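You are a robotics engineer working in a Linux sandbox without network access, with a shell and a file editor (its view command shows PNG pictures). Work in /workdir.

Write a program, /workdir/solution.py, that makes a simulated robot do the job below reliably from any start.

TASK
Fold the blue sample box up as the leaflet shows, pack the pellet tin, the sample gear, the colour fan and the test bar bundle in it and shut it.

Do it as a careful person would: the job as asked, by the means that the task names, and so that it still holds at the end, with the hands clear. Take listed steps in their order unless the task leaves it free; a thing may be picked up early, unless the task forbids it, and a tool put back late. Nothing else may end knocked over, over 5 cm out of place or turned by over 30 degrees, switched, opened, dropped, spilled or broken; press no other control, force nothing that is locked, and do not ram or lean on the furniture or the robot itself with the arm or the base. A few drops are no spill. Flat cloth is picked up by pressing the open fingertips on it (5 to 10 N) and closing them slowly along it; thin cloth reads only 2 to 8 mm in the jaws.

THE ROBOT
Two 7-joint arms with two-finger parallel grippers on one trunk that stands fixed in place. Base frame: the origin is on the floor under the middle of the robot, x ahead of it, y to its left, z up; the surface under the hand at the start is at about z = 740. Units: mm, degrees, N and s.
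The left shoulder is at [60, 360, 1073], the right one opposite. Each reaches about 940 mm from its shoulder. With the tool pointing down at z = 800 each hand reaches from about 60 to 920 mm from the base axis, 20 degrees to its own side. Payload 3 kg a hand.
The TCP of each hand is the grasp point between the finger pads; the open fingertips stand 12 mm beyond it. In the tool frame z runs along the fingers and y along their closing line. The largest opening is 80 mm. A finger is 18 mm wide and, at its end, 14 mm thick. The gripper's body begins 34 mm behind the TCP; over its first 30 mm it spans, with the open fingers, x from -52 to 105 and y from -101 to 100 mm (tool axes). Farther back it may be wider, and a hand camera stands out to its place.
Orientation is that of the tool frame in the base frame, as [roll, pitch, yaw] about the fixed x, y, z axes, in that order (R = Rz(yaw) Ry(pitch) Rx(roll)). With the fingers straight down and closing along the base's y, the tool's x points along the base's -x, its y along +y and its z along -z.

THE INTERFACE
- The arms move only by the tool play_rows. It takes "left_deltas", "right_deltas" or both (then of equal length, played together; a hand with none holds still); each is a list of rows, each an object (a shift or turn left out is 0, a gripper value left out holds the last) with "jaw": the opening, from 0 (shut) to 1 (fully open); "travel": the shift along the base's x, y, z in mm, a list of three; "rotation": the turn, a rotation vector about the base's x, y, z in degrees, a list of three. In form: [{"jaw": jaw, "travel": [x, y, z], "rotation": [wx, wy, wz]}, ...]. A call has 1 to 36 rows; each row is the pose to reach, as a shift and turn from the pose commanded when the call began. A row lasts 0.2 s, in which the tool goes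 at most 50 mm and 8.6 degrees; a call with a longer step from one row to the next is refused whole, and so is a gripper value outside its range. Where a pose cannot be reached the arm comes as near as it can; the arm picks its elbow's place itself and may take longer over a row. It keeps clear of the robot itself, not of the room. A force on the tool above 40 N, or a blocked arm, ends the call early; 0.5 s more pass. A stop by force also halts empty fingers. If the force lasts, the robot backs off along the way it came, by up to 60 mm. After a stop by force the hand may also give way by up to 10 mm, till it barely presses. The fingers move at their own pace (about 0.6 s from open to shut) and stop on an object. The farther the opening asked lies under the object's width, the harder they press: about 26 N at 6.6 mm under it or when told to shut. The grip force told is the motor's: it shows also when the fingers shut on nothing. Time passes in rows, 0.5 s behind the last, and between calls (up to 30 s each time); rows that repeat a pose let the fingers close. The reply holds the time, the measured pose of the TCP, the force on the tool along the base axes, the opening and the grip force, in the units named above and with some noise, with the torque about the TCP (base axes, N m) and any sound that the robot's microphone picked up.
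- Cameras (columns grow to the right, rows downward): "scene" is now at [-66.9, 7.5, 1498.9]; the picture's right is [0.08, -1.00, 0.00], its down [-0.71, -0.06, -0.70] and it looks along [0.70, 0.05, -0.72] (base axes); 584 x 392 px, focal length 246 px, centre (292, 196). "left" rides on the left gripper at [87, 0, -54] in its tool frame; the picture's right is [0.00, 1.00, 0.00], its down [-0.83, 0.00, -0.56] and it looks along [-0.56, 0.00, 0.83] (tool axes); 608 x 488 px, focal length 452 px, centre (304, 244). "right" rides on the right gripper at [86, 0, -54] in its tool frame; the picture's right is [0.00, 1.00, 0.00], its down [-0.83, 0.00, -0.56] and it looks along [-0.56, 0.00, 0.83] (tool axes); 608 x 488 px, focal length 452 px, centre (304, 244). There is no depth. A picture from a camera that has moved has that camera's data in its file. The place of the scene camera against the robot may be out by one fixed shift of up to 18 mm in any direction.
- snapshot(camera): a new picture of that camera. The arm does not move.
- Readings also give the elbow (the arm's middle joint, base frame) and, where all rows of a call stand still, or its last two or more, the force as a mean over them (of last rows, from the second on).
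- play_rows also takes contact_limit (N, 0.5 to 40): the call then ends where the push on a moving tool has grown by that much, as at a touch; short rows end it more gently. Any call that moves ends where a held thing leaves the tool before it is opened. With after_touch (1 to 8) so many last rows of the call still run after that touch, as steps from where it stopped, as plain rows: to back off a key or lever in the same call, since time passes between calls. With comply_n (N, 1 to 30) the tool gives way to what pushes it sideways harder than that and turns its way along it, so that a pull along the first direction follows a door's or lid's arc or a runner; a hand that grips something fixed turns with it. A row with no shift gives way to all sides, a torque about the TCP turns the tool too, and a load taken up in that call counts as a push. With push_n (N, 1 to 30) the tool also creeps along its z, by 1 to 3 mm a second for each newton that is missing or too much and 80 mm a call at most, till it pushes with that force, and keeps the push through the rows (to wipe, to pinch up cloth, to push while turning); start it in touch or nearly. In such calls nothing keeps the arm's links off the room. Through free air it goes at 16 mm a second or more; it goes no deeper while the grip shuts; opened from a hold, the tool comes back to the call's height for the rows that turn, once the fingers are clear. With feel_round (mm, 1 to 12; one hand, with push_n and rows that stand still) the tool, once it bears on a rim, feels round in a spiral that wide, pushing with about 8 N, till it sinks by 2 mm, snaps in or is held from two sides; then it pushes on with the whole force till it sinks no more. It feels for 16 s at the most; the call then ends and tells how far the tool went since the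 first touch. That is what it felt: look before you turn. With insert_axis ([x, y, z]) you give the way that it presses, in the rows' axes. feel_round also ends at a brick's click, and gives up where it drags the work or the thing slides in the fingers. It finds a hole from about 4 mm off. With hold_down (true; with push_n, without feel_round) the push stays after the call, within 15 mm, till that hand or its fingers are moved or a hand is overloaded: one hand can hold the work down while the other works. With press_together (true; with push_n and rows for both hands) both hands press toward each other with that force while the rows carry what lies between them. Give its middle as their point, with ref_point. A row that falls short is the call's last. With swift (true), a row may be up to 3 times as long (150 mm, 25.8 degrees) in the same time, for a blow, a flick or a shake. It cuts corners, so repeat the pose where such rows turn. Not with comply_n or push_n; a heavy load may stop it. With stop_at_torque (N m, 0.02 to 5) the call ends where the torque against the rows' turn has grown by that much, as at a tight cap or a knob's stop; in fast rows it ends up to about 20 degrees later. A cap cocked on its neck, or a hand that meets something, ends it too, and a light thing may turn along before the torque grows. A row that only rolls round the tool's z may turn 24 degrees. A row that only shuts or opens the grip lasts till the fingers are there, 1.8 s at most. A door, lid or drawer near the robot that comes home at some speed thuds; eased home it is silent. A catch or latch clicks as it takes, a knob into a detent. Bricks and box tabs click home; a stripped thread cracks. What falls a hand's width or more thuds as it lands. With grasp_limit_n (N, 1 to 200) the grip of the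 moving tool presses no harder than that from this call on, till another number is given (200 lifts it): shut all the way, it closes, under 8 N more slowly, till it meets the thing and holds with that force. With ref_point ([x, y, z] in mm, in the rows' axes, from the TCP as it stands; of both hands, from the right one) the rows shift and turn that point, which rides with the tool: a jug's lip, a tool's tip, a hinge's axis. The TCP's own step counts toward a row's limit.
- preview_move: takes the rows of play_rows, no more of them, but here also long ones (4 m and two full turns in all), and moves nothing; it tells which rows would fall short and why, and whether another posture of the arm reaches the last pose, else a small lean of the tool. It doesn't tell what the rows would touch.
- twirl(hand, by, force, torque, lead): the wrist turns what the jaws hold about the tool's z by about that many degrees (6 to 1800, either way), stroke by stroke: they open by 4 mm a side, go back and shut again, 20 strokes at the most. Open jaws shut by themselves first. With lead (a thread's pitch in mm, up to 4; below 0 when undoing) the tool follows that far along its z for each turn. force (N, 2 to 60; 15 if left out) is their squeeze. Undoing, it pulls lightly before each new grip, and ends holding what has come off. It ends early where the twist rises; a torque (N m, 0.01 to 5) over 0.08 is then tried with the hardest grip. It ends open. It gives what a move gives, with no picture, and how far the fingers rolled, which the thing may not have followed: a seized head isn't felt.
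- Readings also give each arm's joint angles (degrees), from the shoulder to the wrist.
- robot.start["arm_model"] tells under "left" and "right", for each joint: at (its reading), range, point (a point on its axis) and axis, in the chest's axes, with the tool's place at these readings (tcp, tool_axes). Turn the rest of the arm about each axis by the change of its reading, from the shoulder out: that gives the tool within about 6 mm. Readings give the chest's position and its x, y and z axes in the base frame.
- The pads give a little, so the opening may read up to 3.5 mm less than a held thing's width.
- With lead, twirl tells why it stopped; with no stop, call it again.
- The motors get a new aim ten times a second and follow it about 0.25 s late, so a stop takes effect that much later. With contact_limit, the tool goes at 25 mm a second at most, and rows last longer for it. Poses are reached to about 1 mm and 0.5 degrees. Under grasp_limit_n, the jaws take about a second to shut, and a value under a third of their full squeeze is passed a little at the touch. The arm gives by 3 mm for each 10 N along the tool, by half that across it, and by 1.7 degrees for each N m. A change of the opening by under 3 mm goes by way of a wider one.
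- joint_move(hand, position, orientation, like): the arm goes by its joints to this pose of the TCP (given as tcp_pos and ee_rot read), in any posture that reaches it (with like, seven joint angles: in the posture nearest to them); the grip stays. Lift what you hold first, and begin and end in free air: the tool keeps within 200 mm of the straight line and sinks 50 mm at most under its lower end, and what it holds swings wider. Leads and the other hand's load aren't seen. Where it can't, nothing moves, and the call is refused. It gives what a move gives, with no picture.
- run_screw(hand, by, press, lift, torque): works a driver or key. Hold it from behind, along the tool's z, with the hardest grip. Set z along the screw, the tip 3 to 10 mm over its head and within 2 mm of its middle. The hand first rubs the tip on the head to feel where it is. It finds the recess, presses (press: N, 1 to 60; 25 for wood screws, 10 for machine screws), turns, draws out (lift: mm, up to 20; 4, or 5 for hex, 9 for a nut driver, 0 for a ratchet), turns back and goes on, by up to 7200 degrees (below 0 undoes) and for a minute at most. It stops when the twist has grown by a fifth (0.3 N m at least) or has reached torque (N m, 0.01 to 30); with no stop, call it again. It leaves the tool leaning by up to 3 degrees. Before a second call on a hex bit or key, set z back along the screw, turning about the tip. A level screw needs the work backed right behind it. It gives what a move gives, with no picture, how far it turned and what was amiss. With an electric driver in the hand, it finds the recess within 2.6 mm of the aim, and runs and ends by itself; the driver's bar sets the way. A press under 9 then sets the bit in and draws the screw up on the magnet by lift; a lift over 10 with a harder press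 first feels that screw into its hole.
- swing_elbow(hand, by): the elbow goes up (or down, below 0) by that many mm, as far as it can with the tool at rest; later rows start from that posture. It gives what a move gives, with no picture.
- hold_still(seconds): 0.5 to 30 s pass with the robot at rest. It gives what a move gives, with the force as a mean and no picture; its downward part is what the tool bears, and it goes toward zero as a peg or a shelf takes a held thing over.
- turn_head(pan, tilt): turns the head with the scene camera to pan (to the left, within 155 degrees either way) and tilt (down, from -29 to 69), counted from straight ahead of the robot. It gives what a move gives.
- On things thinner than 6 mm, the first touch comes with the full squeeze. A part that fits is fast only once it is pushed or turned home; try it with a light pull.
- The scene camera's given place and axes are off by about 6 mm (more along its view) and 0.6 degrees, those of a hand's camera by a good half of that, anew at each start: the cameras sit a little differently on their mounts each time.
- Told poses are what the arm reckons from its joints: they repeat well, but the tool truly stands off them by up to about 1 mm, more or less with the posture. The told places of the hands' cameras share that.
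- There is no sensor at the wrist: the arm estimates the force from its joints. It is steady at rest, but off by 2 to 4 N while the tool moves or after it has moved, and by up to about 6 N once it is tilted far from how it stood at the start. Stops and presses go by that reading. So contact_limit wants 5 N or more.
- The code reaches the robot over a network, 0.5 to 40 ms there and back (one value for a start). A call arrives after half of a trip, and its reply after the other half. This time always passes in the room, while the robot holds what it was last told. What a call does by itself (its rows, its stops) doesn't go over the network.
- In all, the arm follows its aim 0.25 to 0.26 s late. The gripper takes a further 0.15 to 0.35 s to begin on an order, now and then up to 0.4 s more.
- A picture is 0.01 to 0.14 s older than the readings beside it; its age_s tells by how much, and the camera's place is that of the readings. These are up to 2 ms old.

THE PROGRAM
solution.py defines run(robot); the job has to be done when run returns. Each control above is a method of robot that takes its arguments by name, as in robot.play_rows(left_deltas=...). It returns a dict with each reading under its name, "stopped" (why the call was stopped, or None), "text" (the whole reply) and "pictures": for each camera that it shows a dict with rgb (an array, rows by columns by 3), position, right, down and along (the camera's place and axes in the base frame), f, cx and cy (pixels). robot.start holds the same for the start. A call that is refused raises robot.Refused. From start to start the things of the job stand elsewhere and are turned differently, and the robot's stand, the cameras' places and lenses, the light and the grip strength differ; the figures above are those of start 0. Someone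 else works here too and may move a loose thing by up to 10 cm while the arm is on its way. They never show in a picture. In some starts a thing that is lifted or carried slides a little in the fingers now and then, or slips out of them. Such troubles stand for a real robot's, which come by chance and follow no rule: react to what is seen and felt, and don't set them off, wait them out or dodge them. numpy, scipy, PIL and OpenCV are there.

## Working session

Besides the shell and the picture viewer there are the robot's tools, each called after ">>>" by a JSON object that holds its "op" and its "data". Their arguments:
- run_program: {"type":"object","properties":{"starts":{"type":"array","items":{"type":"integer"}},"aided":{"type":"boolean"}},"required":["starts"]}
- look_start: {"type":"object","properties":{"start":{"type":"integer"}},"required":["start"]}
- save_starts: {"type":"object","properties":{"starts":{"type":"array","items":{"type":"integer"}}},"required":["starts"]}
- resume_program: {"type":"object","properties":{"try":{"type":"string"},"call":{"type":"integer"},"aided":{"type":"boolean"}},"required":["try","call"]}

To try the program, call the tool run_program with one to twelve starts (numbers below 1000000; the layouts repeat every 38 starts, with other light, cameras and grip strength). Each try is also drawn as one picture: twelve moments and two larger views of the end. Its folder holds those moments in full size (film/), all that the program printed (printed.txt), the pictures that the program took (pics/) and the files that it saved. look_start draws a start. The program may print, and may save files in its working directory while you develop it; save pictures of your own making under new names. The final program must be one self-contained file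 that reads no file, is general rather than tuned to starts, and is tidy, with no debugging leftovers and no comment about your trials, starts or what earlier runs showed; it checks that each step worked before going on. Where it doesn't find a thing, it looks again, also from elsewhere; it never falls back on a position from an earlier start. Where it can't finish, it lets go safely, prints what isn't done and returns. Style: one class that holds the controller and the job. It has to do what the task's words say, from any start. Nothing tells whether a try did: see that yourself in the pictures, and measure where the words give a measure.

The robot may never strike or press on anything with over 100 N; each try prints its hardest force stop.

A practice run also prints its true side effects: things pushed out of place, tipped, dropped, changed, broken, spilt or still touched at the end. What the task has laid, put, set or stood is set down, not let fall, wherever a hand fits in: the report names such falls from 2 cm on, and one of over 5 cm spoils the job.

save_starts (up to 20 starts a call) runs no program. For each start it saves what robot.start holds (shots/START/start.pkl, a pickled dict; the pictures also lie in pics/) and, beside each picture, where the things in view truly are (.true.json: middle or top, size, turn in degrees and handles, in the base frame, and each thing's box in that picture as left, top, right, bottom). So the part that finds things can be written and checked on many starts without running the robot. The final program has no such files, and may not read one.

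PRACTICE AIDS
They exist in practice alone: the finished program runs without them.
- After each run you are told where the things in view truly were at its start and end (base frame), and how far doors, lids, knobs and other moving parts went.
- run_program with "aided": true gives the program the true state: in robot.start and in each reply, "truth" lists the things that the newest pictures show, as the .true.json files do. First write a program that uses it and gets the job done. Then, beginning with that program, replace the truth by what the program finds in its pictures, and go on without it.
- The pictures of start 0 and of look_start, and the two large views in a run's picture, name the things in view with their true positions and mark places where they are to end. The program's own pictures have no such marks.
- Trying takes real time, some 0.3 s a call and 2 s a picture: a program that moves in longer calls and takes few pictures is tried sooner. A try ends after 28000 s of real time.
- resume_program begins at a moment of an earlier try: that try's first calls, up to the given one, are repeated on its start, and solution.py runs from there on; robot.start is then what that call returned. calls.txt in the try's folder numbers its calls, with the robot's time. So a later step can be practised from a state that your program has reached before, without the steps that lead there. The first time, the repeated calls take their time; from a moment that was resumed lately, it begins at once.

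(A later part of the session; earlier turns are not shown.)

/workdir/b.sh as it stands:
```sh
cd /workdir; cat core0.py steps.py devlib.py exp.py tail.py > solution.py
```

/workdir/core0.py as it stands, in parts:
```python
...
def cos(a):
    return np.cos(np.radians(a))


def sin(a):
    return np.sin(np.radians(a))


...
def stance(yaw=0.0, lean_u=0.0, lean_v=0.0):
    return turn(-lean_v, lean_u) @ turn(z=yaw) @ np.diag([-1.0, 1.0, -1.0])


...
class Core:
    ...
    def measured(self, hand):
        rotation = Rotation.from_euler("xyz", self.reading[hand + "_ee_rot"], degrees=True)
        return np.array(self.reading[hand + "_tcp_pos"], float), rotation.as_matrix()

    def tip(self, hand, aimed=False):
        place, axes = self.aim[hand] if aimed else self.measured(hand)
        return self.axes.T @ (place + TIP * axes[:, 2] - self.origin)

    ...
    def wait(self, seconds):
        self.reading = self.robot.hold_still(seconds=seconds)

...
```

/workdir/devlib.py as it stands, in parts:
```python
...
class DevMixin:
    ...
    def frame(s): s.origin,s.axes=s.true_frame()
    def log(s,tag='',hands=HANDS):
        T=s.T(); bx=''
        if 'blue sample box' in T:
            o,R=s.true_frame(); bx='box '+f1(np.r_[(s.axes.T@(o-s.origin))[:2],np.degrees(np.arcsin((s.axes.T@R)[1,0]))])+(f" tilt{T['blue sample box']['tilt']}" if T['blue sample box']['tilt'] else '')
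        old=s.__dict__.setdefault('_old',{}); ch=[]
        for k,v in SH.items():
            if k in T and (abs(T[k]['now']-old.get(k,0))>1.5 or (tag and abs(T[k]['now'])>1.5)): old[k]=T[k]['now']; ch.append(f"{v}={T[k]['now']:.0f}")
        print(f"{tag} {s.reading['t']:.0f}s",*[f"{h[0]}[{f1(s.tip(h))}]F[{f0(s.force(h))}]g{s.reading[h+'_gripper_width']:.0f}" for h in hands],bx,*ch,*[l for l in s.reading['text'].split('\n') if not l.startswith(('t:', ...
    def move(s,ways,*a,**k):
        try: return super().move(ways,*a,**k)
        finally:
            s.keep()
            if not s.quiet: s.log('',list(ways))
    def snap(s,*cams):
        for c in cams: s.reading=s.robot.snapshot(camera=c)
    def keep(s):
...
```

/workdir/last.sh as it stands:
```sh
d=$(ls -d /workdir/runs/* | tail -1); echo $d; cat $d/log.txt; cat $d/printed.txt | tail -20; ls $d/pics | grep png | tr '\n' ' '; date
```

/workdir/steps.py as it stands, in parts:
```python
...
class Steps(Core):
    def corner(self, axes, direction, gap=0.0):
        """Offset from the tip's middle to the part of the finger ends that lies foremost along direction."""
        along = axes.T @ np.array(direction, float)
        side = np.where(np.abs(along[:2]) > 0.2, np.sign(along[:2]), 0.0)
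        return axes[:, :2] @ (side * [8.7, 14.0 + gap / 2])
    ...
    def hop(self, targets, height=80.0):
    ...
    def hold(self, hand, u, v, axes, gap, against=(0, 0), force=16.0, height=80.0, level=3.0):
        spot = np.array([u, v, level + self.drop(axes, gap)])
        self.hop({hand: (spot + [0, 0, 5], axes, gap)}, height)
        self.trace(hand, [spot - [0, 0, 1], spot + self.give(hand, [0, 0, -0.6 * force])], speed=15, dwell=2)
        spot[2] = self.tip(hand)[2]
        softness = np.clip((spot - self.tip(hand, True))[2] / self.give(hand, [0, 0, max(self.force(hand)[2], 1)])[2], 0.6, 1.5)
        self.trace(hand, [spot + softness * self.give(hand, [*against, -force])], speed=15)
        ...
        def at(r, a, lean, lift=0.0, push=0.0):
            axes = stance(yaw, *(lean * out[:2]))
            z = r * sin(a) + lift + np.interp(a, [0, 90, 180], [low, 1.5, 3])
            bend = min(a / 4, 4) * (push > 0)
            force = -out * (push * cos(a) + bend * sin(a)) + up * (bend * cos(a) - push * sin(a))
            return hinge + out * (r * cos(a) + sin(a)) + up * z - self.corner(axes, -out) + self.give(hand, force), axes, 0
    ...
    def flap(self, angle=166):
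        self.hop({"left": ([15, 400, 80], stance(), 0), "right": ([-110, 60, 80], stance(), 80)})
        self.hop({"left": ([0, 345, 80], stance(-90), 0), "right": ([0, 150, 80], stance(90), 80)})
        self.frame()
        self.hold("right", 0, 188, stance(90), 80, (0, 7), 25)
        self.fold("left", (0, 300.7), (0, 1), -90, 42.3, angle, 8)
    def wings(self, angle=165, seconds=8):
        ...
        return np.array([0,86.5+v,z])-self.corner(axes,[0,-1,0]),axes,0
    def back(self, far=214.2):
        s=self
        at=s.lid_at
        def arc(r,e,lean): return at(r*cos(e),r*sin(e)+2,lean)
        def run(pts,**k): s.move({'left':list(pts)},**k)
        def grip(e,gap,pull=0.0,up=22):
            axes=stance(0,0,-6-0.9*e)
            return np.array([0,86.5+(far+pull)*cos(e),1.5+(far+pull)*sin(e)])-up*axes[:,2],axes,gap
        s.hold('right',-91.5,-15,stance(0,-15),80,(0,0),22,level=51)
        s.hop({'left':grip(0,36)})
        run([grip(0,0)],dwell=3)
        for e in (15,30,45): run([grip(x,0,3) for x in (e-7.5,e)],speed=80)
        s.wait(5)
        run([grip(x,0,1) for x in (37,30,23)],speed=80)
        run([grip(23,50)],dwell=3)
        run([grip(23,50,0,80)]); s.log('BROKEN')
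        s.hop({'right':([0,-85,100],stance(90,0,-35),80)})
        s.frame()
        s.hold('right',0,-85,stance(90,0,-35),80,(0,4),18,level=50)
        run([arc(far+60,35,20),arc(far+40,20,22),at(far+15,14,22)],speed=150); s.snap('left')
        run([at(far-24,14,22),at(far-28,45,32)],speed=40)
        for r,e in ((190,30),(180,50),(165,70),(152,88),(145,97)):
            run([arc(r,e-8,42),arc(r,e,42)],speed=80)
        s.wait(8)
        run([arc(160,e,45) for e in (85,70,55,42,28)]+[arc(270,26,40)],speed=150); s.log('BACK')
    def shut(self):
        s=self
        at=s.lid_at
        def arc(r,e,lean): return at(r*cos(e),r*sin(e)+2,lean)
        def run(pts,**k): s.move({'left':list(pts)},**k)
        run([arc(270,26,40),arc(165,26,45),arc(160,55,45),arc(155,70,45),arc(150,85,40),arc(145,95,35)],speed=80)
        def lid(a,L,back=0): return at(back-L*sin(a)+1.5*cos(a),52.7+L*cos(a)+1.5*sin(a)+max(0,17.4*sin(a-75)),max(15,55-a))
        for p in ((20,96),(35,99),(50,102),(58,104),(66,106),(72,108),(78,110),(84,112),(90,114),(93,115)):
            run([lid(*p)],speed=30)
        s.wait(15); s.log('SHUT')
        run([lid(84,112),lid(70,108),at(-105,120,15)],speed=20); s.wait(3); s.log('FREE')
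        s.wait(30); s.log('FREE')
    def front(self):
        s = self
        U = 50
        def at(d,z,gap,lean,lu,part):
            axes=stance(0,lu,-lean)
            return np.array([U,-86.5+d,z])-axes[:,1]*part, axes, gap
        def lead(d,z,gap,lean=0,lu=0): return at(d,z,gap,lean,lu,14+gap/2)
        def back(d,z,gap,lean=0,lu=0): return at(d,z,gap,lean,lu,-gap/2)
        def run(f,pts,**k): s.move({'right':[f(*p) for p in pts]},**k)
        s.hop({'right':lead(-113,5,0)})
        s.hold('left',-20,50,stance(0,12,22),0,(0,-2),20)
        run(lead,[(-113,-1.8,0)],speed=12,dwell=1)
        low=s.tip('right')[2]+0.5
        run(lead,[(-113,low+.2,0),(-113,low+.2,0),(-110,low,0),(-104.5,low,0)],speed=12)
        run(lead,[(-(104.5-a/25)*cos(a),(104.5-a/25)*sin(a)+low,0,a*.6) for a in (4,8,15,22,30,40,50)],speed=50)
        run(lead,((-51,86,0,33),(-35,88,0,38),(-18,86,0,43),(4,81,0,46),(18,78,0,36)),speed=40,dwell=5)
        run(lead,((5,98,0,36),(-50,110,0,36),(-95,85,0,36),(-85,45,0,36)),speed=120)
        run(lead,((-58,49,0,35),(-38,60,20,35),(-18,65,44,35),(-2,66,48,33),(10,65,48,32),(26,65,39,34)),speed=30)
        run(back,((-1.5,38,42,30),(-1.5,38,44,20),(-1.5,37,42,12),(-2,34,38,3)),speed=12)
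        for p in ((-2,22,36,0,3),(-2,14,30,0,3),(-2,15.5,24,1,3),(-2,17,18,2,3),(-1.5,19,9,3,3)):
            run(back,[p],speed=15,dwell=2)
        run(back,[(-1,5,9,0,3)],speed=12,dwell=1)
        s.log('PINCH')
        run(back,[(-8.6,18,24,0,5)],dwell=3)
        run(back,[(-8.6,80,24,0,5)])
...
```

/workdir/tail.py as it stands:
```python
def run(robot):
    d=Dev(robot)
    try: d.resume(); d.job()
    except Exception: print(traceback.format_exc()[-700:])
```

```bash
cd /workdir && ./last.sh | cut -c1-200
```

```text
/workdir/runs/048_start12
state from /workdir/runs/047_start12/state.pkl 269.4
 270s l[8.6,400.6,70.1]F[-2,0,2]g0 r[-110.0,61.5,79.7]F[1,-0,-0]g80 box 1.9,0.8,0.4 LS=89 RS=89 RBE=91 LW=57 RW=58
 274s l[-0.1,345.1,79.4]F[-1,2,0]g0 r[0.0,149.5,79.8]F[0,-1,0]g80 box 1.9,0.8,0.4
 276s r[0.1,188.3,8.4]F[2,-1,2]g80 box 0.0,0.0,-0.0
 278s r[0.6,188.2,3.4]F[2,1,12]g80 box 0.0,0.0,-0.0
 279s r[0.6,188.2,3.3]F[-1,-5,23]g80 box 0.0,0.0,-0.0
 280s l[-0.1,340.7,7.4]F[-2,1,2]g0 box 0.0,0.0,-0.0
 282s l[-0.5,340.5,3.1]F[-6,1,10]g0 box -0.1,0.1,-0.0
 283s l[-0.4,357.1,5.6]F[-1,-0,1]g0 box -0.1,0.1,-0.0
 285s l[-0.2,352.4,1.6]F[-3,7,0]g0 box -0.1,0.1,-0.0
low 0.5000913850357391 shift 0.7097760698703155
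 286s l[-0.2,352.3,1.6]F[-4,13,3]g0 box -0.1,0.1,-0.0
 287s l[0.0,347.7,20.7]F[0,15,2]g0 box -0.1,-0.1,-0.1 FL=27
 288s l[-0.2,356.9,3.7]F[-1,-0,-0]g0 box -0.1,-0.1,-0.1 FL=7
 290s l[0.4,347.8,13.0]F[-4,10,-1]g0 box -0.1,-0.1,-0.1 FL=24
!!handgap 0
 294s l[-0.2,278.7,9.1]F[-2,1,5]g0 box -0.1,-0.2,-0.1 FL=165
held 302s l[-0.2,278.8,9.1]F[-3,1,4]g0 r[0.8,188.1,3.3]F[-1,-6,24]g80 box -0.1,-0.1,-0.1 LS=89 RS=89 RBE=91 FL=165 LW=57 RW=58
 305s l[-0.8,318.7,69.6]F[-3,-0,0]g0 box -0.1,-0.1,-0.1 FL=98
FLAP 305s l[-0.8,318.7,69.6]F[-3,-0,0]g0 r[0.8,188.2,3.3]F[1,-6,23]g80 box -0.1,-0.1,-0.1 LS=89 RS=89 RBE=91 FL=98 LW=57 RW=58
 306s r[0.6,188.4,3.6]F[1,-2,2]g80 box 0.0,0.0,0.0
 310s r[-91.4,-16.0,58.3]F[-0,1,-0]g80 box 0.0,0.0,0.0
 312s r[-91.3,-14.0,53.0]F[-0,-0,13]g80 box 0.2,0.1,0.0
 313s r[-92.0,-14.0,52.9]F[1,-1,21]g80 box -0.1,0.1,-0.0 tilt1
 316s l[-0.1,298.5,22.7]F[-2,-0,1]g36 box -0.1,0.1,-0.0 tilt1
 318s l[-0.0,298.5,24.0]F[-0,-1,0]g3 box 0.1,0.2,0.1 tilt1 FL=96
 319s l[-0.7,287.1,78.7]F[-3,-4,-4]g3 box 0.2,0.9,0.2 tilt1 BW=10 LID=6 FL=92
 320s l[-0.8,261.4,128.1]F[-3,-5,-5]g3 box 0.4,1.2,0.4 tilt1 BW=23 LID=10 FL=90
 322s l[-0.7,223.3,169.6]F[-2,-5,-7]g3 box 0.8,1.1,0.3 tilt1 BW=38
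 329s l[-0.0,274.8,105.8]F[-1,-0,-1]g3 box 0.8,1.1,0.2 tilt1 BW=21 LID=3 FL=94
 331s l[-0.4,274.4,105.6]F[-2,-0,-0]g50 box 0.8,1.1,0.0 tilt1 BW=11 LID=-2
 332s l[-0.1,247.9,156.7]F[-1,0,-1]g50 box 0.8,1.1,0.0 tilt1
BROKEN 332s l[-0.1,247.9,156.7]F[-1,0,-1]g50 r[-92.0,-13.1,52.6]F[-1,2,20]g79 box 0.8,1.1,0.0 tilt1 LS=89 RS=89 RBE=91 BW=11 FL=93 LW=57 RW=58
 333s r[-91.9,-12.3,53.1]F[1,-3,2]g80 box 0.5,1.1,-0.3
 337s r[0.3,-84.4,99.5]F[-2,-1,0]g80 box 0.5,1.1,-0.3
 339s r[-0.1,-84.9,60.4]F[-1,-2,1]g80 box 0.0,0.0,0.0
 341s r[-0.6,-86.2,54.6]F[0,0,11]g80 box -0.0,-0.0,-0.0
 342s r[-0.6,-86.2,54.5]F[0,-3,18]g80 box -0.0,-0.0,-0.0
 346s l[0.0,324.1,11.2]F[-2,-2,2]g0 box -0.0,-0.0,-0.0
 349s l[-0.2,280.0,41.4]F[-1,-0,0]g0 box 0.7,-3.1,-0.1 BW=18 LID=1 FL=98
 350s l[-0.6,257.5,91.5]F[-1,1,0]g0 box 0.6,-3.1,-0.1 BW=28 LID=5
 352s l[0.4,209.2,134.5]F[-2,0,1]g0 box 0.6,-3.1,-0.1 BW=43 LID=10
 353s l[0.3,149.6,151.8]F[0,1,1]g0 box 0.6,-3.1,-0.1 BW=62
 354s l[-0.3,98.6,148.6]F[-2,2,2]g0 box 0.5,-3.0,-0.2 BW=81
 356s l[-0.3,75.8,140.5]F[-3,2,2]g0 box 0.5,-3.0,-0.2 BW=90
 368s l[-0.2,336.2,115.4]F[-2,-0,-0]g0 box 0.6,-2.2,-0.3 BW=39 LID=-0
BACK 368s l[-0.2,336.2,115.4]F[-2,-0,-0]g0 r[-0.3,-87.8,54.3]F[-1,-6,19]g80 box 0.6,-2.2,-0.3 LS=89 RS=89 RBE=91 BW=39 FL=98 LW=57 RW=57
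 372s l[0.0,80.3,141.9]F[-1,1,1]g0 box 0.5,-2.2,-0.2 BW=90 LID=7
 374s l[-0.2,63.0,139.0]F[-0,2,1]g0 box 0.5,-2.2,-0.2 LID=17
 375s l[0.1,40.2,131.7]F[0,4,2]g0 box 0.6,-2.1,-0.1 LID=33
 377s l[0.5,19.2,119.1]F[-1,5,5]g0 box 0.6,-2.1,-0.1 RBE=95 LID=47 LW=50 RW=50
 378s l[0.5,10.3,109.9]F[-2,6,7]g0 box 0.6,-2.2,-0.3 tilt1 RBE=115 LID=53 LW=37 RW=37
 379s l[0.3,0.4,96.1]F[-2,3,3]g0 box 0.7,-2.2,-0.2 RBE=117 LID=63 LW=22 RW=22
 380s l[0.3,-6.5,86.6]F[-2,2,4]g0 box 0.5,-2.2,-0.3 RBE=113 LID=69 LW=14 RW=14
 381s l[0.5,-11.5,77.2]F[-2,2,5]g0 box 0.5,-2.2,-0.3 RBE=111 LID=75 LW=6 RW=6
 382s l[0.9,-15.5,68.7]F[-2,3,5]g0 box 0.4,-2.2,-0.4 LID=81 LW=-3 RW=-3
!!handgap 14
 383s l[1.1,-17.9,59.7]F[-0,4,7]g0 box 0.5,-2.2,-0.3 RBE=109 LID=87 FL=100 LW=-13 RW=-13
!!handgap 14
 384s l[1.4,-17.8,57.5]F[-2,6,15]g0 box 0.6,-2.2,-0.2 FL=101 LW=-16 RW=-16
SHUT 399s l[1.5,-18.1,56.1]F[-0,5,11]g0 r[-0.2,-88.3,54.2]F[-1,-7,18]g80 box 0.7,-2.1,-0.4 LS=89 RS=89 RBE=108 BW=91 LID=89 FL=101 LW=-19 RW=-19
!!handgap 15
 404s l[0.3,-10.1,118.1]F[-3,-0,1]g0 box 0.6,-2.1,-0.5 RBE=91 BW=78 LID=72 FL=98 LW=-3 RW=-2
FREE 407s l[0.2,-10.0,118.4]F[-3,-1,0]g0 r[-0.4,-87.6,53.9]F[0,-6,18]g80 box 0.7,-2.0,-0.4 LS=89 RS=89 RBE=91 BW=78 LID=72 FL=98 LW=-3 RW=-2
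FREE 438s l[0.2,-10.0,118.4]F[-3,-1,1]g0 r[-0.6,-86.9,54.2]F[0,-5,18]g80 box 0.6,-1.1,-0.5 LS=89 RS=89 RBE=91 BW=78 LID=72 FL=98 LW=-2 RW=-2
175_left.png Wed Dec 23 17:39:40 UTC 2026
```

```bash
cd /workdir
python3 - <<'E'
s=open('/workdir/steps.py').read()
old=s[s.index("        for p in ((20,96),(35,99),(50,102)"):s.index("    def front(self):")]
new='''        run([lid(20,96),lid(35,99),lid(45,100)],speed=40)
        s.hop({'right':([0,-150,90],stance(90,0,-35),80)},height=70)
        run([lid(55,100),lid(65,100),lid(72,100)],speed=40)
        s.wait(8); s.log('HALF')
        run([lid(60,102),lid(45,104),lid(35,110),at(0,200,30)],speed=60); s.log('REST')
    def tuck(self):
        s=self
        s.frame()
        def cage(a,v,lift=0):
            lean=90-a+np.degrees(np.arcsin((12.7*sin(a)+1.5)/80))
            axes=stance(0,0,lean)
            return np.array([0,v,40+lift])-40*axes[:,1],axes,80
        def nose(a,f,r=33):
            axes=stance(90,0,-35)
            spot=np.array([0,88.5-163*sin(a)-r*sin(a+f)+1.5*cos(a+f),52.7+163*cos(a)+r*cos(a+f)+1.5*sin(a+f)])
            return spot-s.corner(axes,[0,1,0]),axes,80
        s.hop({'left':cage(72,105,130)},height=200)
        s.move({'left':[cage(72,105,30)]},speed=50)
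        s.move({'left':[cage(72,105)]},speed=30)
        s.move({'left':[cage(72,90)]},speed=20)
        s.hop({'right':nose(72,35)},height=100)
        for f in (57,67,77,87,98): s.move({'right':[nose(72,f)]},speed=20)
        s.snap('right')
        s.move({'left':[cage(78,90)],'right':[nose(76,97,31)]},speed=15)
        s.move({'left':[cage(82,90)]},speed=15)
        s.move({'right':[([0,-125,75],)]},speed=60)
        for a in (86,90,94): s.move({'left':[cage(a,90)]},speed=15)
        s.wait(15); s.log('SHUT')
        s.move({'left':[cage(94,104)]},speed=15)
        s.move({'left':[cage(94,104,20),cage(94,104,80)]},speed=30); s.log('FREE')
        s.wait(5); s.log('FREE')
        s.wait(30); s.log('FREE')
'''
s=s.replace(old,new)
open('/workdir/steps.py','w').write(s)
E
cat > exp.py <<'E'
class Dev(DevMixin,Steps):
    def job(s):
        s.quiet=True
        s.move({'left':[(s.tip('left')+[0,20,80],),([0,230,250],stance(0,25))]}); s.snap('left')
        s.frame()
        s.wings(163,8); s.log('WINGS')
        s.flap(105); s.log('FLAP')
        s.frame()
        s.quiet=False
        s.back(flap=57)
        s.shut()
        s.tuck()
E
python3 - <<'E'
s=open('/workdir/steps.py').read()
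s=s.replace("def back(self, far=214.2):","def back(self, far=214.2, flap=96):").replace("axes=stance(0,0,-6-0.9*e)","axes=stance(0,0,90-flap-0.9*e)")
open('/workdir/steps.py','w').write(s)
E
./b.sh; awk '$2>206 && $2<213' runs/046_start12/calls.txt
```

```text
74 207.3 s play_rows
75 208.2 s play_rows
76 210.6 s play_rows
77 210.6 s snapshot
78 212.8 s play_rows
```

```bash
cd /workdir && python3 - <<'E'
s=open('/workdir/steps.py').read()
old=s[s.index("        for e in (15,30,45): run([grip"):s.index("    def shut(self):")]
new='''        for e in (15,30,45,60,75,90): run([grip(x,0,2) for x in (e-7.5,e)],speed=80)
        run([grip(94,0,1)],speed=40)
        s.wait(10)
        run([grip(x,0,1) for x in (85,77,70,62,55,47,40)],speed=80)
        run([grip(40,40)],dwell=3)
        run([grip(40,40,0,80)]); s.log('BACK')
'''
s=s.replace(old,new)
s=s.replace("s.hop({'left':grip(0,36)})","s.hop({'left':grip(0,36,0,55)}); run([grip(0,36)],speed=60)")
s=s.replace("        run([arc(270,26,40),arc(165,26,45)","""        s.hop({'right':([0,-85,100],stance(90,0,-35),80)})
        s.frame()
        s.hold('right',0,-85,stance(90,0,-35),80,(0,4),18,level=50)
        run([arc(310,45,30),arc(300,22,40)])
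        run([arc(270,22,40),arc(165,22,45)""")
open('/workdir/steps.py','w').write(s)
E
./b.sh
```

```text
(no output)
```

>>> {"op": "resume_program", "data": {"try": "046_start12", "call": 75, "aided": true}}

```text
start 12: the program ran to its end; ended at 211 s after 2 calls; force stops 0; side effects: none; picture: runs/049_start12/film.png
truly, at the start (base frame, mm): blue sample box middle [558.0, 20.0, 741.0], turned 7.0 degrees; pellet tin middle [603.0, -330.0, 749.0], turned -19.0 degrees; blue sample box inside top [558.0, 22.0, 743.0], turned 7.0 degrees; sample gear middle [857.0, -206.0, 748.0], turned -154.0 degrees; colour fan middle [733.0, 462.0, 748.0], turned 65.0 degrees; test bar bundle middle [495.0, 426.0, 748.0], turned -66.0 degrees; blue sample box left lid wing middle [425.0, 228.0, 741.0], turned to 0.0 degrees (shut 90.0, open 0.0); blue sample box left front ear middle [456.0, -105.0, 741.0], turned to -0.0 degrees (shut 90.0, open 0.0); blue sample box inner wall middle [579.0, -148.0, 741.0], turned to -0.0 degrees (shut 90.0, open 0.0); blue sample box lid middle [532.0, 238.0, 741.0], turned to 0.0 degrees (shut 90.0, open 0.0); blue sample box lid flap middle [520.0, 340.0, 741.0], turned to 0.0 degrees (shut 90.0, open 0.0); blue sample box wall top middle [575.0, -120.0, 741.0], turned to -0.0 degrees (shut 90.0, open 0.0); blue sample box front wall middle [572.0, -91.0, 741.0], turned to -0.0 degrees (shut 90.0, open 0.0); blue sample box left back ear middle [429.0, 117.0, 741.0], turned to 0.0 degrees (shut 90.0, open 0.0); blue sample box back wall middle [545.0, 132.0, 741.0], turned to -0.0 degrees (shut 90.0, open 0.0); blue sample box right lid wing middle [637.0, 254.0, 741.0], turned to 0.0 degrees (shut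 90.0, open 0.0)
truly, at the end (base frame, mm): blue sample box middle [561.0, 24.0, 741.0], turned 7.0 degrees; pellet tin middle [603.0, -330.0, 749.0], turned -19.0 degrees; blue sample box inside top [561.0, 25.0, 743.0], turned 7.0 degrees; sample gear middle [857.0, -206.0, 748.0], turned -154.0 degrees; colour fan middle [733.0, 462.0, 748.0], turned 65.0 degrees; test bar bundle middle [495.0, 426.0, 748.0], turned -66.0 degrees; blue sample box wall top middle [571.0, -59.0, 793.0], turned to 80.6 degrees (shut 90.0, open 0.0); blue sample box inner wall middle [571.0, -55.0, 769.0], turned to 98.5 degrees (shut 90.0, open 0.0); blue sample box front wall middle [571.0, -62.0, 767.0], turned to 89.5 degrees (shut 90.0, open 0.0); blue sample box right side middle [653.0, 35.0, 767.0], turned to 88.8 degrees (shut 90.0, open 0.0); blue sample box left side middle [470.0, 13.0, 767.0], turned to 88.8 degrees (shut 90.0, open 0.0); blue sample box right back ear middle [614.0, 114.0, 768.0], turned to 91.0 degrees (shut 90.0, open 0.0); blue sample box left back ear middle [488.0, 98.0, 768.0], turned to 91.0 degrees (shut 90.0, open 0.0); blue sample box back wall middle [548.0, 135.0, 742.0], turned to 0.0 degrees (shut 90.0, open 0.0); blue sample box lid middle [535.0, 242.0, 742.0], turned to -0.0 degrees (shut 90.0, open 0.0); blue sample box lid flap middle [523.0, 343.0, 742.0], turned to 0.0 degrees (shut 90.0, open 0.0)
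truly, parts that move: blue sample box left lid wing turns from 90 (shut) to 0 (open) degrees: 0 at the start, 0 to 0.1 on the way, 0.1 at the end; blue sample box left front ear turns from 90 (shut) to 0 (open) degrees: -0 at the start, -12.4 to 149.6 on the way, 89.6 at the end; blue sample box inner wall turns from 90 (shut) to 0 (open) degrees: -0 at the start, -0 to 107.3 on the way, 98.5 at the end; blue sample box lid turns from 90 (shut) to 0 (open) degrees: 0 at the start, 0 to 0.1 on the way, -0 at the end; blue sample box lid flap turns from 90 (shut) to 0 (open) degrees: 0 at the start, 0 to 0 on the way, 0 at the end; blue sample box wall top turns from 90 (shut) to 0 (open) degrees: -0 at the start, -0.1 to 97.3 on the way, 80.6 at the end; blue sample box front wall turns from 90 (shut) to 0 (open) degrees: -0 at the start, -0 to 90.1 on the way, 89.5 at the end; blue sample box left back ear turns from 90 (shut) to 0 (open) degrees: 0 at the start, -12.4 to 154.7 on the way, 91 at the end
```

```bash
cd /workdir && ./last.sh | cut -c1-200
```

```text
/workdir/runs/049_start12
state from /workdir/runs/046_start12/state.pkl 208.2
!!handgap 0
^^^^^^^^^^^^^^^^^^^^^^^^^^^^^^^^^^^^^^^^^^^^^^^^^^^^^^^^^^^^^^^^^^^^^^^^^^^^
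  File "solution.py", line 125, in hop
    ways = {h: [(self.tip(h),)] for h in targets if np.linalg.norm(self.tip(h) - self.tip(h, True)) > 3}
                                                                   ~~~~~~~~^^^
  File "solution.py", line 47, in tip
    place, axes = self.aim[hand] if aimed else self.measured(hand)
                                               ~~~~~~~~~~~~~^^^^^^
  File "solution.py", line 43, in measured
    rotation = Rotation.from_euler("xyz", self.reading[hand + "_ee_rot"], degrees=True)
                                          ~~~~~~~~~~~~^^^^^^^^^^^^^^^^^^
KeyError: 'left_ee_rot'

100_left.png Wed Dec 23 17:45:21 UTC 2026
```

```bash
cd /workdir && sed -i 's/for c in cams: s.reading=s.robot.snapshot(camera=c)/for c in cams: s.reading={**s.reading,**s.robot.snapshot(camera=c)}/' devlib.py && ./b.sh
```

```text
(no output)
```

>>> {"op": "resume_program", "data": {"try": "046_start12", "call": 75, "aided": true}}

```text
start 12: the program ran to its end; ended at 339 s after 64 calls; force stops 0; side effects: sb box flap is still touched; sb box left side is still touched; picture: runs/050_start12/film.png
truly, at the start (base frame, mm): blue sample box middle [558.0, 20.0, 741.0], turned 7.0 degrees; pellet tin middle [603.0, -330.0, 749.0], turned -19.0 degrees; blue sample box inside top [558.0, 22.0, 743.0], turned 7.0 degrees; sample gear middle [857.0, -206.0, 748.0], turned -154.0 degrees; colour fan middle [733.0, 462.0, 748.0], turned 65.0 degrees; test bar bundle middle [495.0, 426.0, 748.0], turned -66.0 degrees; blue sample box left lid wing middle [425.0, 228.0, 741.0], turned to 0.0 degrees (shut 90.0, open 0.0); blue sample box left front ear middle [456.0, -105.0, 741.0], turned to -0.0 degrees (shut 90.0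, open 0.0); blue sample box inner wall middle [579.0, -148.0, 741.0], turned to -0.0 degrees (shut 90.0, open 0.0); blue sample box lid middle [532.0, 238.0, 741.0], turned to 0.0 degrees (shut 90.0, open 0.0); blue sample box lid flap middle [520.0, 340.0, 741.0], turned to 0.0 degrees (shut 90.0, open 0.0); blue sample box wall top middle [575.0, -120.0, 741.0], turned to -0.0 degrees (shut 90.0, open 0.0); blue sample box front wall middle [572.0, -91.0, 741.0], turned to -0.0 degrees (shut 90.0, open 0.0); blue sample box left back ear middle [429.0, 117.0, 741.0], turned to 0.0 degrees (shut 90.0, open 0.0); blue sample box back wall middle [545.0, 132.0, 741.0], turned to -0.0 degrees (shut 90.0, open 0.0); blue sample box right lid wing middle [637.0, 254.0, 741.0], turned to 0.0 degrees (shut 90.0, open 0.0)
truly, at the end (base frame, mm): blue sample box middle [567.0, 26.0, 743.0], turned 6.0 degrees; pellet tin middle [603.0, -330.0, 749.0], turned -19.0 degrees; blue sample box inside top [567.0, 28.0, 745.0], turned 6.0 degrees; colour fan middle [733.0, 462.0, 748.0], turned 65.0 degrees; test bar bundle middle [490.0, 423.0, 748.0], turned -62.0 degrees; blue sample box lid flap middle [556.0, 94.0, 972.0], turned to 45.6 degrees (shut 90.0, open 0.0); blue sample box left side middle [475.0, 16.0, 768.0], turned to 88.6 degrees (shut 90.0, open 0.0); blue sample box left front ear middle [513.0, -63.0, 768.0], turned to 89.8 degrees (shut 90.0, open 0.0); blue sample box lid middle [555.0, 113.0, 876.0], turned to 6.2 degrees (shut 90.0, open 0.0); blue sample box left back ear middle [494.0, 102.0, 769.0], turned to 90.9 degrees (shut 90.0, open 0.0); blue sample box left lid wing middle [472.0, 84.0, 877.0], turned to 94.6 degrees (shut 90.0, open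 0.0); blue sample box wall top middle [575.0, -57.0, 795.0], turned to 80.6 degrees (shut 90.0, open 0.0); blue sample box inner wall middle [575.0, -53.0, 770.0], turned to 98.4 degrees (shut 90.0, open 0.0); blue sample box front wall middle [576.0, -60.0, 769.0], turned to 89.5 degrees (shut 90.0, open 0.0); blue sample box right lid wing middle [644.0, 102.0, 880.0], turned to 88.6 degrees (shut 90.0, open 0.0); blue sample box back wall middle [557.0, 114.0, 769.0], turned to 85.7 degrees (shut 90.0, open 0.0)
truly, parts that move: blue sample box left lid wing turns from 90 (shut) to 0 (open) degrees: 0 at the start, -0.2 to 159.2 on the way, 94.6 at the end; blue sample box left front ear turns from 90 (shut) to 0 (open) degrees: -0 at the start, -0 to 89.8 on the way, 89.8 at the end; blue sample box inner wall turns from 90 (shut) to 0 (open) degrees: -0 at the start, -0 to 98.5 on the way, 98.4 at the end; blue sample box lid turns from 90 (shut) to 0 (open) degrees: 0 at the start, -0.2 to 9.3 on the way, 6.2 at the end; blue sample box lid flap turns from 90 (shut) to 0 (open) degrees: 0 at the start, 0 to 102.9 on the way, 45.6 at the end; blue sample box wall top turns from 90 (shut) to 0 (open) degrees: -0 at the start, -0 to 80.6 on the way, 80.6 at the end; blue sample box front wall turns from 90 (shut) to 0 (open) degrees: -0 at the start, -0 to 89.5 on the way, 89.5 at the end; blue sample box left back ear turns from 90 (shut) to 0 (open) degrees: 0 at the start, 0 to 91 on the way, 90.9 at the end
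```

```bash
cd /workdir && ./last.sh | cut -c1-200
```

```text
/workdir/runs/050_start12
state from /workdir/runs/046_start12/state.pkl 208.2
!!handgap 0
low 0.4001827698208671 shift 0.8079641555735293
held 244s l[66.4,247.9,11.3]F[1,0,3]g0 r[-46.8,196.1,5.2]F[-5,-2,23]g80 box 0.5,1.0,0.7 LS=89 RS=89 LBE=91 RBE=91 WT=81 IW=98 RW=158
!!handgap 6
!!handgap 6
!!handgap 10
low 0.8000182770405444 shift 0.812160572407322
!!handgap 7
!!handgap 3
!!handgap 0
held 278s l[13.5,251.1,6.4]F[4,-1,28]g80 r[-65.9,201.7,11.3]F[-2,0,4]g0 box 2.6,0.6,0.1 LS=89 RS=89 LBE=91 RBE=91 WT=81 IW=98 LW=159 RW=89
!!handgap 11
WINGS 280s l[13.5,251.1,6.4]F[4,-1,28]g80 r[-106.0,200.5,69.1]F[1,-1,-0]g0 box 2.6,0.6,0.1 LS=89 RS=89 LBE=91 RBE=91 WT=81 IW=98 LW=95 RW=89
low 0.40016449303086565 shift 1.0260685851622497
held 314s l[0.5,303.2,30.2]F[-2,4,2]g0 r[0.6,188.2,3.3]F[0,-5,23]g80 box 0.5,0.9,0.0 LS=89 RS=89 LBE=91 RBE=91 WT=81 IW=98 FL=103 LW=95 RW=89
FLAP 316s l[-0.5,335.0,59.8]F[-1,-1,0]g0 r[0.6,188.2,3.3]F[1,-4,22]g80 box 0.5,0.9,0.0 LS=89 RS=89 LBE=91 RBE=91 WT=81 IW=98 FL=60 LW=95 RW=89
 317s r[0.1,187.3,3.5]F[-0,-0,4]g80 box 0.0,0.0,-0.0
 320s r[-92.0,-15.3,58.1]F[0,-1,-1]g80 box 0.0,-0.0,0.0 FW=90
 322s r[-90.9,-15.1,53.1]F[-1,-2,14]g79 box 0.0,-0.0,0.0
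 323s r[-91.4,-14.9,53.2]F[-1,-3,22]g79 box -0.4,-0.0,-0.1 tilt1
 327s l[0.3,331.3,48.0]F[-3,-1,0]g36 box -0.4,0.0,-0.1 tilt1
 328s l[-0.3,312.3,19.2]F[-1,0,-0]g36 box -0.4,0.0,-0.1 tilt1
 330s l[-0.7,311.9,19.3]F[-2,-2,-0]g3 box -0.4,0.1,-0.0 tilt1 FL=57
 331s l[-0.9,300.6,76.7]F[-4,-5,-2]g3 box -0.3,0.0,-0.0 BW=10 LID=6 FL=53
 332s l[-1.2,275.1,129.2]F[-4,-3,-4]g3 box -0.2,0.1,-0.1 tilt1 BW=23 LID=9 FL=51
 334s l[-0.7,236.4,173.6]F[-2,-2,-6]g3 box 0.0,0.1,-0.1 tilt1 BW=38
 335s l[-0.3,186.5,207.5]F[-4,-3,-8]g3 box 0.3,-0.0,-0.2 tilt1 BW=54 FL=48
 337s l[-0.8,129.8,228.2]F[-4,-2,-8]g2 box 0.5,-0.1,-0.3 tilt1 BW=70 LID=7
!!handgap 0
 338s l[-0.9,70.0,231.6]F[-5,0,-8]g3 box 0.8,-0.1,-0.6 tilt1 BW=85 FL=45
!!handgap 0
 339s l[-0.3,68.0,231.4]F[-7,-0,-7]g3 box 1.2,-1.1,-0.8 tilt1 left hand out of reach, approached as far as the arm can: row 2 (row 2: the arm would meet the other arm; short by 8.0 mm and 2.0 degrees)
57)
    ~~~~~~^^^^^^^^^
  File "solution.py", line 224, in back
    run([grip(94,0,1)],speed=40)
    ~~~^^^^^^^^^^^^^^^^^^^^^^^^^
  File "solution.py", line 216, in run
    def run(pts,**k): s.move({'left':list(pts)},**k)
                      ~~~~~~^^^^^^^^^^^^^^^^^^^^^^^^
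  File "solution.py", line 365, in move
    try: return super().move(ways,*a,**k)
                ~~~~~~~~~~~~^^^^^^^^^^^^^
  File "solution.py", line 75, in move
    self.play(rows, **options)
    ~~~~~~~~~^^^^^^^^^^^^^^^^^
  File "solution.py", line 340, in play
    return super().play(rows,**k)
           ~~~~~~~~~~~~^^^^^^^^^^
  File "solution.py", line 96, in play
    raise Trouble("reach")
<run_path>.Trouble: reach

101_left.png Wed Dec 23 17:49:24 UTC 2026
```

```bash
cd /workdir
cat > exp.py <<'E'
class Dev(DevMixin,Steps):
    def job(s):
        far=214.2
        def run(pts,**k): s.move({'left':list(pts)},**k)
        def grip(e,gap,pull=0.0,up=22):
            axes=stance(0,0,33-0.9*e)
            return np.array([0,86.5+(far+pull)*cos(e),1.5+(far+pull)*sin(e)])-up*axes[:,2],axes,gap
        s.wait(8)
        run([grip(x,0,1) for x in (85,77,70,62,55,47,40)],speed=80)
        run([grip(40,40)],dwell=3)
        run([grip(40,40,0,80)],dwell=1); s.log('BACK')
        s.aim['left']=s.measured('left')
        s.shut()
        s.tuck()
E
./b.sh; tail -3 runs/050_start12/calls.txt
```

```text
137 336.6 s play_rows
138 338.0 s play_rows
139 338.9 s play_rows
```

>>> {"op": "resume_program", "data": {"try": "050_start12", "call": 138, "aided": true}}

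```text
start 12: the program ran to its end; ended at 396 s after 19 calls; force stops 1, the hardest at 58 N; side effects: sb box lid is still touched; sb box flap is still touched; picture: runs/051_start12/film.png
truly, at the start (base frame, mm): blue sample box middle [558.0, 20.0, 741.0], turned 7.0 degrees; pellet tin middle [603.0, -330.0, 749.0], turned -19.0 degrees; blue sample box inside top [558.0, 22.0, 743.0], turned 7.0 degrees; sample gear middle [857.0, -206.0, 748.0], turned -154.0 degrees; colour fan middle [733.0, 462.0, 748.0], turned 65.0 degrees; test bar bundle middle [495.0, 426.0, 748.0], turned -66.0 degrees; blue sample box left lid wing middle [425.0, 228.0, 741.0], turned to 0.0 degrees (shut 90.0, open 0.0); blue sample box left front ear middle [456.0, -105.0, 741.0], turned to -0.0 degrees (shut 90.0, open 0.0); blue sample box inner wall middle [579.0, -148.0, 741.0], turned to -0.0 degrees (shut 90.0, open 0.0); blue sample box lid middle [532.0, 238.0, 741.0], turned to 0.0 degrees (shut 90.0, open 0.0); blue sample box lid flap middle [520.0, 340.0, 741.0], turned to 0.0 degrees (shut 90.0, open 0.0); blue sample box wall top middle [575.0, -120.0, 741.0], turned to -0.0 degrees (shut 90.0, open 0.0); blue sample box front wall middle [572.0, -91.0, 741.0], turned to -0.0 degrees (shut 90.0, open 0.0); blue sample box left back ear middle [429.0, 117.0, 741.0], turned to 0.0 degrees (shut 90.0, open 0.0); blue sample box back wall middle [545.0, 132.0, 741.0], turned to -0.0 degrees (shut 90.0, open 0.0); blue sample box right lid wing middle [637.0, 254.0, 741.0], turned to 0.0 degrees (shut 90.0, open 0.0)
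truly, at the end (base frame, mm): blue sample box middle [572.0, -17.0, 741.0], turned 7.0 degrees; pellet tin middle [603.0, -330.0, 749.0], turned -19.0 degrees; blue sample box inside top [572.0, -16.0, 743.0], turned 7.0 degrees; colour fan middle [733.0, 462.0, 748.0], turned 65.0 degrees; test bar bundle middle [490.0, 423.0, 748.0], turned -62.0 degrees; blue sample box lid flap middle [564.0, 39.0, 920.0], turned to 60.4 degrees (shut 90.0, open 0.0); blue sample box lid middle [558.0, 87.0, 840.0], turned to 84.7 degrees (shut 90.0, open 0.0); blue sample box wall top middle [583.0, -100.0, 793.0], turned to 80.7 degrees (shut 90.0, open 0.0); blue sample box front wall middle [583.0, -103.0, 767.0], turned to 89.5 degrees (shut 90.0, open 0.0); blue sample box inner wall middle [582.0, -96.0, 769.0], turned to 98.3 degrees (shut 90.0, open 0.0); blue sample box right lid wing middle [647.0, 79.0, 836.0], turned to 88.6 degrees (shut 90.0, open 0.0); blue sample box left lid wing middle [476.0, 56.0, 836.0], turned to 94.5 degrees (shut 90.0, open 0.0); blue sample box right back ear middle [624.0, 72.0, 768.0], turned to 93.6 degrees (shut 90.0, open 0.0); blue sample box left back ear middle [498.0, 55.0, 768.0], turned to 93.3 degrees (shut 90.0, open 0.0); blue sample box back wall middle [558.0, 92.0, 752.0], turned to 25.0 degrees (shut 90.0, open 0.0); blue sample box right side middle [663.0, -5.0, 767.0], turned to 88.7 degrees (shut 90.0, open 0.0)
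truly, parts that move: blue sample box left lid wing turns from 90 (shut) to 0 (open) degrees: 0 at the start, -0.2 to 159.2 on the way, 94.5 at the end; blue sample box left front ear turns from 90 (shut) to 0 (open) degrees: -0 at the start, -0 to -0 on the way, -0 at the end; blue sample box inner wall turns from 90 (shut) to 0 (open) degrees: -0 at the start, -0 to 98.5 on the way, 98.3 at the end; blue sample box lid turns from 90 (shut) to 0 (open) degrees: 0 at the start, -0.2 to 84.7 on the way, 84.7 at the end; blue sample box lid flap turns from 90 (shut) to 0 (open) degrees: 0 at the start, 0 to 102.9 on the way, 60.4 at the end; blue sample box wall top turns from 90 (shut) to 0 (open) degrees: -0 at the start, -0 to 80.7 on the way, 80.7 at the end; blue sample box front wall turns from 90 (shut) to 0 (open) degrees: -0 at the start, -0 to 90.2 on the way, 89.5 at the end; blue sample box left back ear turns from 90 (shut) to 0 (open) degrees: 0 at the start, 0 to 93.5 on the way, 93.3 at the end
```

```bash
cd /workdir && ./last.sh | cut -c1-200
```

```text
/workdir/runs/051_start12
state from /workdir/runs/050_start12/state.pkl 338.0
!!handgap 3
 350s l[-0.4,249.0,162.8]F[-1,-4,-4]g2 box 0.5,-0.3,-0.3 tilt2 LS=89 RS=89 LBE=91 FW=90 WT=81 IW=98 BW=40 FL=52 LW=95 RW=89
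 352s l[-0.4,249.8,161.1]F[-1,-0,0]g39 box 0.9,-1.1,-0.5 tilt1 BW=38
 353s l[-0.3,246.4,218.2]F[-1,-0,0]g39 box 1.1,-1.1,-0.7 tilt1
BACK 353s l[-0.3,246.4,218.2]F[-1,-0,0]g39 r[-91.7,-14.2,52.5]F[-1,2,21]g79 box 1.1,-1.1,-0.7 tilt1 LS=89 RS=89 LBE=91 FW=90 WT=81 IW=98 BW=38 FL=53 LW=95 RW=89
 354s r[-90.7,-13.7,53.2]F[1,0,4]g80 box 2.2,-1.3,-1.1
 358s r[0.6,-85.2,99.2]F[-2,-0,0]g80 box 2.2,-1.3,-1.1
 359s r[-0.1,-84.6,60.9]F[-1,-1,2]g80 box 0.0,0.0,-0.0
 361s r[-0.3,-85.6,54.5]F[-2,-1,14]g80 box 0.0,-0.0,-0.0
 362s r[-0.3,-85.5,54.5]F[-3,-2,17]g80 box 0.0,-0.0,-0.0
 365s l[-0.2,371.3,109.4]F[0,-1,1]g0 box 0.0,-0.0,-0.0
 370s l[1.0,80.8,142.5]F[-3,-0,1]g0 box 0.1,-0.0,-0.1 BW=90 LID=8 FL=56
 373s l[0.3,26.0,122.1]F[-3,1,1]g0 box 0.0,-0.0,-0.1 tilt1 LID=44
 374s r[-0.1,-87.0,54.3]F[-1,-4,3]g80 box 0.1,-0.0,-0.1 tilt1
 376s r[-0.4,-150.4,89.5]F[-1,-1,1]g80 box 0.2,-8.2,0.1 LID=40
 378s l[-0.0,0.1,83.9]F[-0,-1,2]g0 box 0.2,-8.2,0.1 LID=69
HALF 386s l[0.0,0.2,84.0]F[-0,-1,2]g0 r[-0.2,-150.1,89.4]F[-1,-1,1]g80 box 0.2,-8.2,0.1 LS=89 RS=89 LBE=91 FW=90 WT=81 IW=98 BW=90 LID=69 FL=56 LW=94 RW=89
 390s l[0.6,93.5,196.3]F[-0,-1,-0]g0 box 0.8,-43.5,0.4 BW=49 LID=39
REST 390s l[0.6,93.5,196.3]F[-0,-1,-0]g0 r[-0.2,-150.1,89.3]F[-2,-2,1]g80 box 0.8,-43.5,0.4 LS=89 RS=89 LBE=91 FW=90 WT=81 IW=98 BW=49 LID=39 FL=56 LW=94 RW=89
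 393s l[0.3,69.5,188.8]F[-1,-1,1]g80 box -0.5,0.2,0.6 BW=54 LID=42
 396s l[2.9,69.9,129.2]F[-3,-1,4]g80 box -0.6,0.1,0.6 LBE=94 BW=25 LID=85 FL=60 stopped in row 10 (left hand): the force on the tool passed its limit at 58 N (the readings are from after the stop); th
.py", line 257, in tuck
    s.move({'left':[cage(72,105,30)]},speed=50)
    ~~~~~~^^^^^^^^^^^^^^^^^^^^^^^^^^^^^^^^^^^^^
  File "solution.py", line 365, in move
    try: return super().move(ways,*a,**k)
                ~~~~~~~~~~~~^^^^^^^^^^^^^
  File "solution.py", line 75, in move
    self.play(rows, **options)
    ~~~~~~~~~^^^^^^^^^^^^^^^^^
  File "solution.py", line 340, in play
    return super().play(rows,**k)
           ~~~~~~~~~~~~^^^^^^^^^^
  File "solution.py", line 92, in play
    raise Trouble(stopped)
<run_path>.Trouble: stopped in row 10 (left hand): the force on the tool passed its limit at 58 N (the readings are from after the stop); the commanded pose is now the measured one

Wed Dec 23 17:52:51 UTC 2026ls: cannot access '/workdir/runs/051_start12/pics': No such file or directory
```

```bash
cd /workdir
python3 - <<'E'
s=open('/workdir/steps.py').read()
old=s[s.index("        run([lid(20,96),lid(35,99),lid(45,100)]"):s.index("        def cage(a,v,lift=0):")]
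new='''    def tuck(self):
        s=self
        def run(pts,**k): s.move({'left':list(pts)},**k)
        def lid(a,L,yaw,lean,gap):
            axes=stance(yaw,0,lean)
            spot=np.array([0,86.5-L*sin(a)+1.5*cos(a),52.7+L*cos(a)+1.5*sin(a)])
            return spot-s.corner(axes,[0,-cos(a),-sin(a)],gap)*[0,1,1],axes,gap
'''
s=s.replace(old,new)
old=s[s.index("        s.hop({'left':cage(72,105,130)}"):s.index("        s.hop({'right':nose(72,35)}")]
new='''        run([lid(20,96,-90,50,0)],speed=40)
        run([lid(20,96,y,52,0) for y in (-60,-30,0)]+[lid(20,98,0,54,80)],speed=40)
        run([cage(45,92)],speed=30)
        s.hop({'right':([0,-150,90],stance(90,0,-35),80)},height=70)
        for a in (55,64,72): run([cage(a,90)],speed=30)
'''
s=s.replace(old,new)
open('/workdir/steps.py','w').write(s)
E
cat > exp.py <<'E'
class Dev(DevMixin,Steps):
    def job(s):
        s.tuck()
E
./b.sh; awk '$2>364 && $2<374' runs/051_start12/calls.txt
```

```text
148 365.3 s play_rows
149 370.4 s play_rows
150 373.0 s play_rows
151 373.9 s play_rows
```

>>> {"op": "resume_program", "data": {"try": "051_start12", "call": 149, "aided": true}}

```text
start 12: the program ran to its end; ended at 452 s after 26 calls; force stops 0; side effects: sb box lid is still touched; picture: runs/052_start12/film.png
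truly, at the start (base frame, mm): blue sample box middle [558.0, 20.0, 741.0], turned 7.0 degrees; pellet tin middle [603.0, -330.0, 749.0], turned -19.0 degrees; blue sample box inside top [558.0, 22.0, 743.0], turned 7.0 degrees; sample gear middle [857.0, -206.0, 748.0], turned -154.0 degrees; colour fan middle [733.0, 462.0, 748.0], turned 65.0 degrees; test bar bundle middle [495.0, 426.0, 748.0], turned -66.0 degrees; blue sample box left lid wing middle [425.0, 228.0, 741.0], turned to 0.0 degrees (shut 90.0, open 0.0); blue sample box left front ear middle [456.0, -105.0, 741.0], turned to -0.0 degrees (shut 90.0, open 0.0); blue sample box inner wall middle [579.0, -148.0, 741.0], turned to -0.0 degrees (shut 90.0, open 0.0); blue sample box lid middle [532.0, 238.0, 741.0], turned to 0.0 degrees (shut 90.0, open 0.0); blue sample box lid flap middle [520.0, 340.0, 741.0], turned to 0.0 degrees (shut 90.0, open 0.0); blue sample box wall top middle [575.0, -120.0, 741.0], turned to -0.0 degrees (shut 90.0, open 0.0); blue sample box front wall middle [572.0, -91.0, 741.0], turned to -0.0 degrees (shut 90.0, open 0.0); blue sample box left back ear middle [429.0, 117.0, 741.0], turned to 0.0 degrees (shut 90.0, open 0.0); blue sample box back wall middle [545.0, 132.0, 741.0], turned to -0.0 degrees (shut 90.0, open 0.0); blue sample box right lid wing middle [637.0, 254.0, 741.0], turned to 0.0 degrees (shut 90.0, open 0.0)
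truly, at the end (base frame, mm): blue sample box middle [569.0, 3.0, 741.0], turned 7.0 degrees; pellet tin middle [603.0, -330.0, 749.0], turned -19.0 degrees; colour fan middle [733.0, 462.0, 748.0], turned 65.0 degrees; test bar bundle middle [490.0, 423.0, 748.0], turned -62.0 degrees; blue sample box wall top middle [579.0, -80.0, 793.0], turned to 81.6 degrees (shut 90.0, open 0.0); blue sample box lid middle [564.0, 50.0, 852.0], turned to 56.6 degrees (shut 90.0, open 0.0); blue sample box front wall middle [579.0, -83.0, 767.0], turned to 89.5 degrees (shut 90.0, open 0.0); blue sample box inner wall middle [578.0, -76.0, 768.0], turned to 97.5 degrees (shut 90.0, open 0.0); blue sample box left lid wing middle [481.0, 23.0, 842.0], turned to 94.3 degrees (shut 90.0, open 0.0); blue sample box right lid wing middle [653.0, 43.0, 842.0], turned to 88.5 degrees (shut 90.0, open 0.0); blue sample box back wall middle [559.0, 96.0, 766.0], turned to 74.2 degrees (shut 90.0, open 0.0); blue sample box lid flap middle [572.0, -24.0, 912.0], turned to 54.3 degrees (shut 90.0, open 0.0); blue sample box right back ear middle [623.0, 94.0, 767.0], turned to 88.5 degrees (shut 90.0, open 0.0); blue sample box left back ear middle [497.0, 79.0, 767.0], turned to 88.4 degrees (shut 90.0, open 0.0); blue sample box left side middle [478.0, -8.0, 767.0], turned to 89.0 degrees (shut 90.0, open 0.0); blue sample box right side middle [661.0, 14.0, 767.0], turned to 89.0 degrees (shut 90.0, open 0.0)
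truly, parts that move: blue sample box left lid wing turns from 90 (shut) to 0 (open) degrees: 0 at the start, 0 to 94.6 on the way, 94.3 at the end; blue sample box left front ear turns from 90 (shut) to 0 (open) degrees: -0 at the start, -0 to 90.7 on the way, 89.6 at the end; blue sample box inner wall turns from 90 (shut) to 0 (open) degrees: -0 at the start, -0 to 98.4 on the way, 97.5 at the end; blue sample box lid turns from 90 (shut) to 0 (open) degrees: 0 at the start, -0.2 to 89.7 on the way, 56.6 at the end; blue sample box lid flap turns from 90 (shut) to 0 (open) degrees: 0 at the start, 0 to 127.8 on the way, 54.3 at the end; blue sample box wall top turns from 90 (shut) to 0 (open) degrees: -0 at the start, -0 to 81.6 on the way, 81.6 at the end; blue sample box front wall turns from 90 (shut) to 0 (open) degrees: -0 at the start, -0 to 90.3 on the way, 89.5 at the end; blue sample box left back ear turns from 90 (shut) to 0 (open) degrees: 0 at the start, 0 to 90.9 on the way, 88.4 at the end
```

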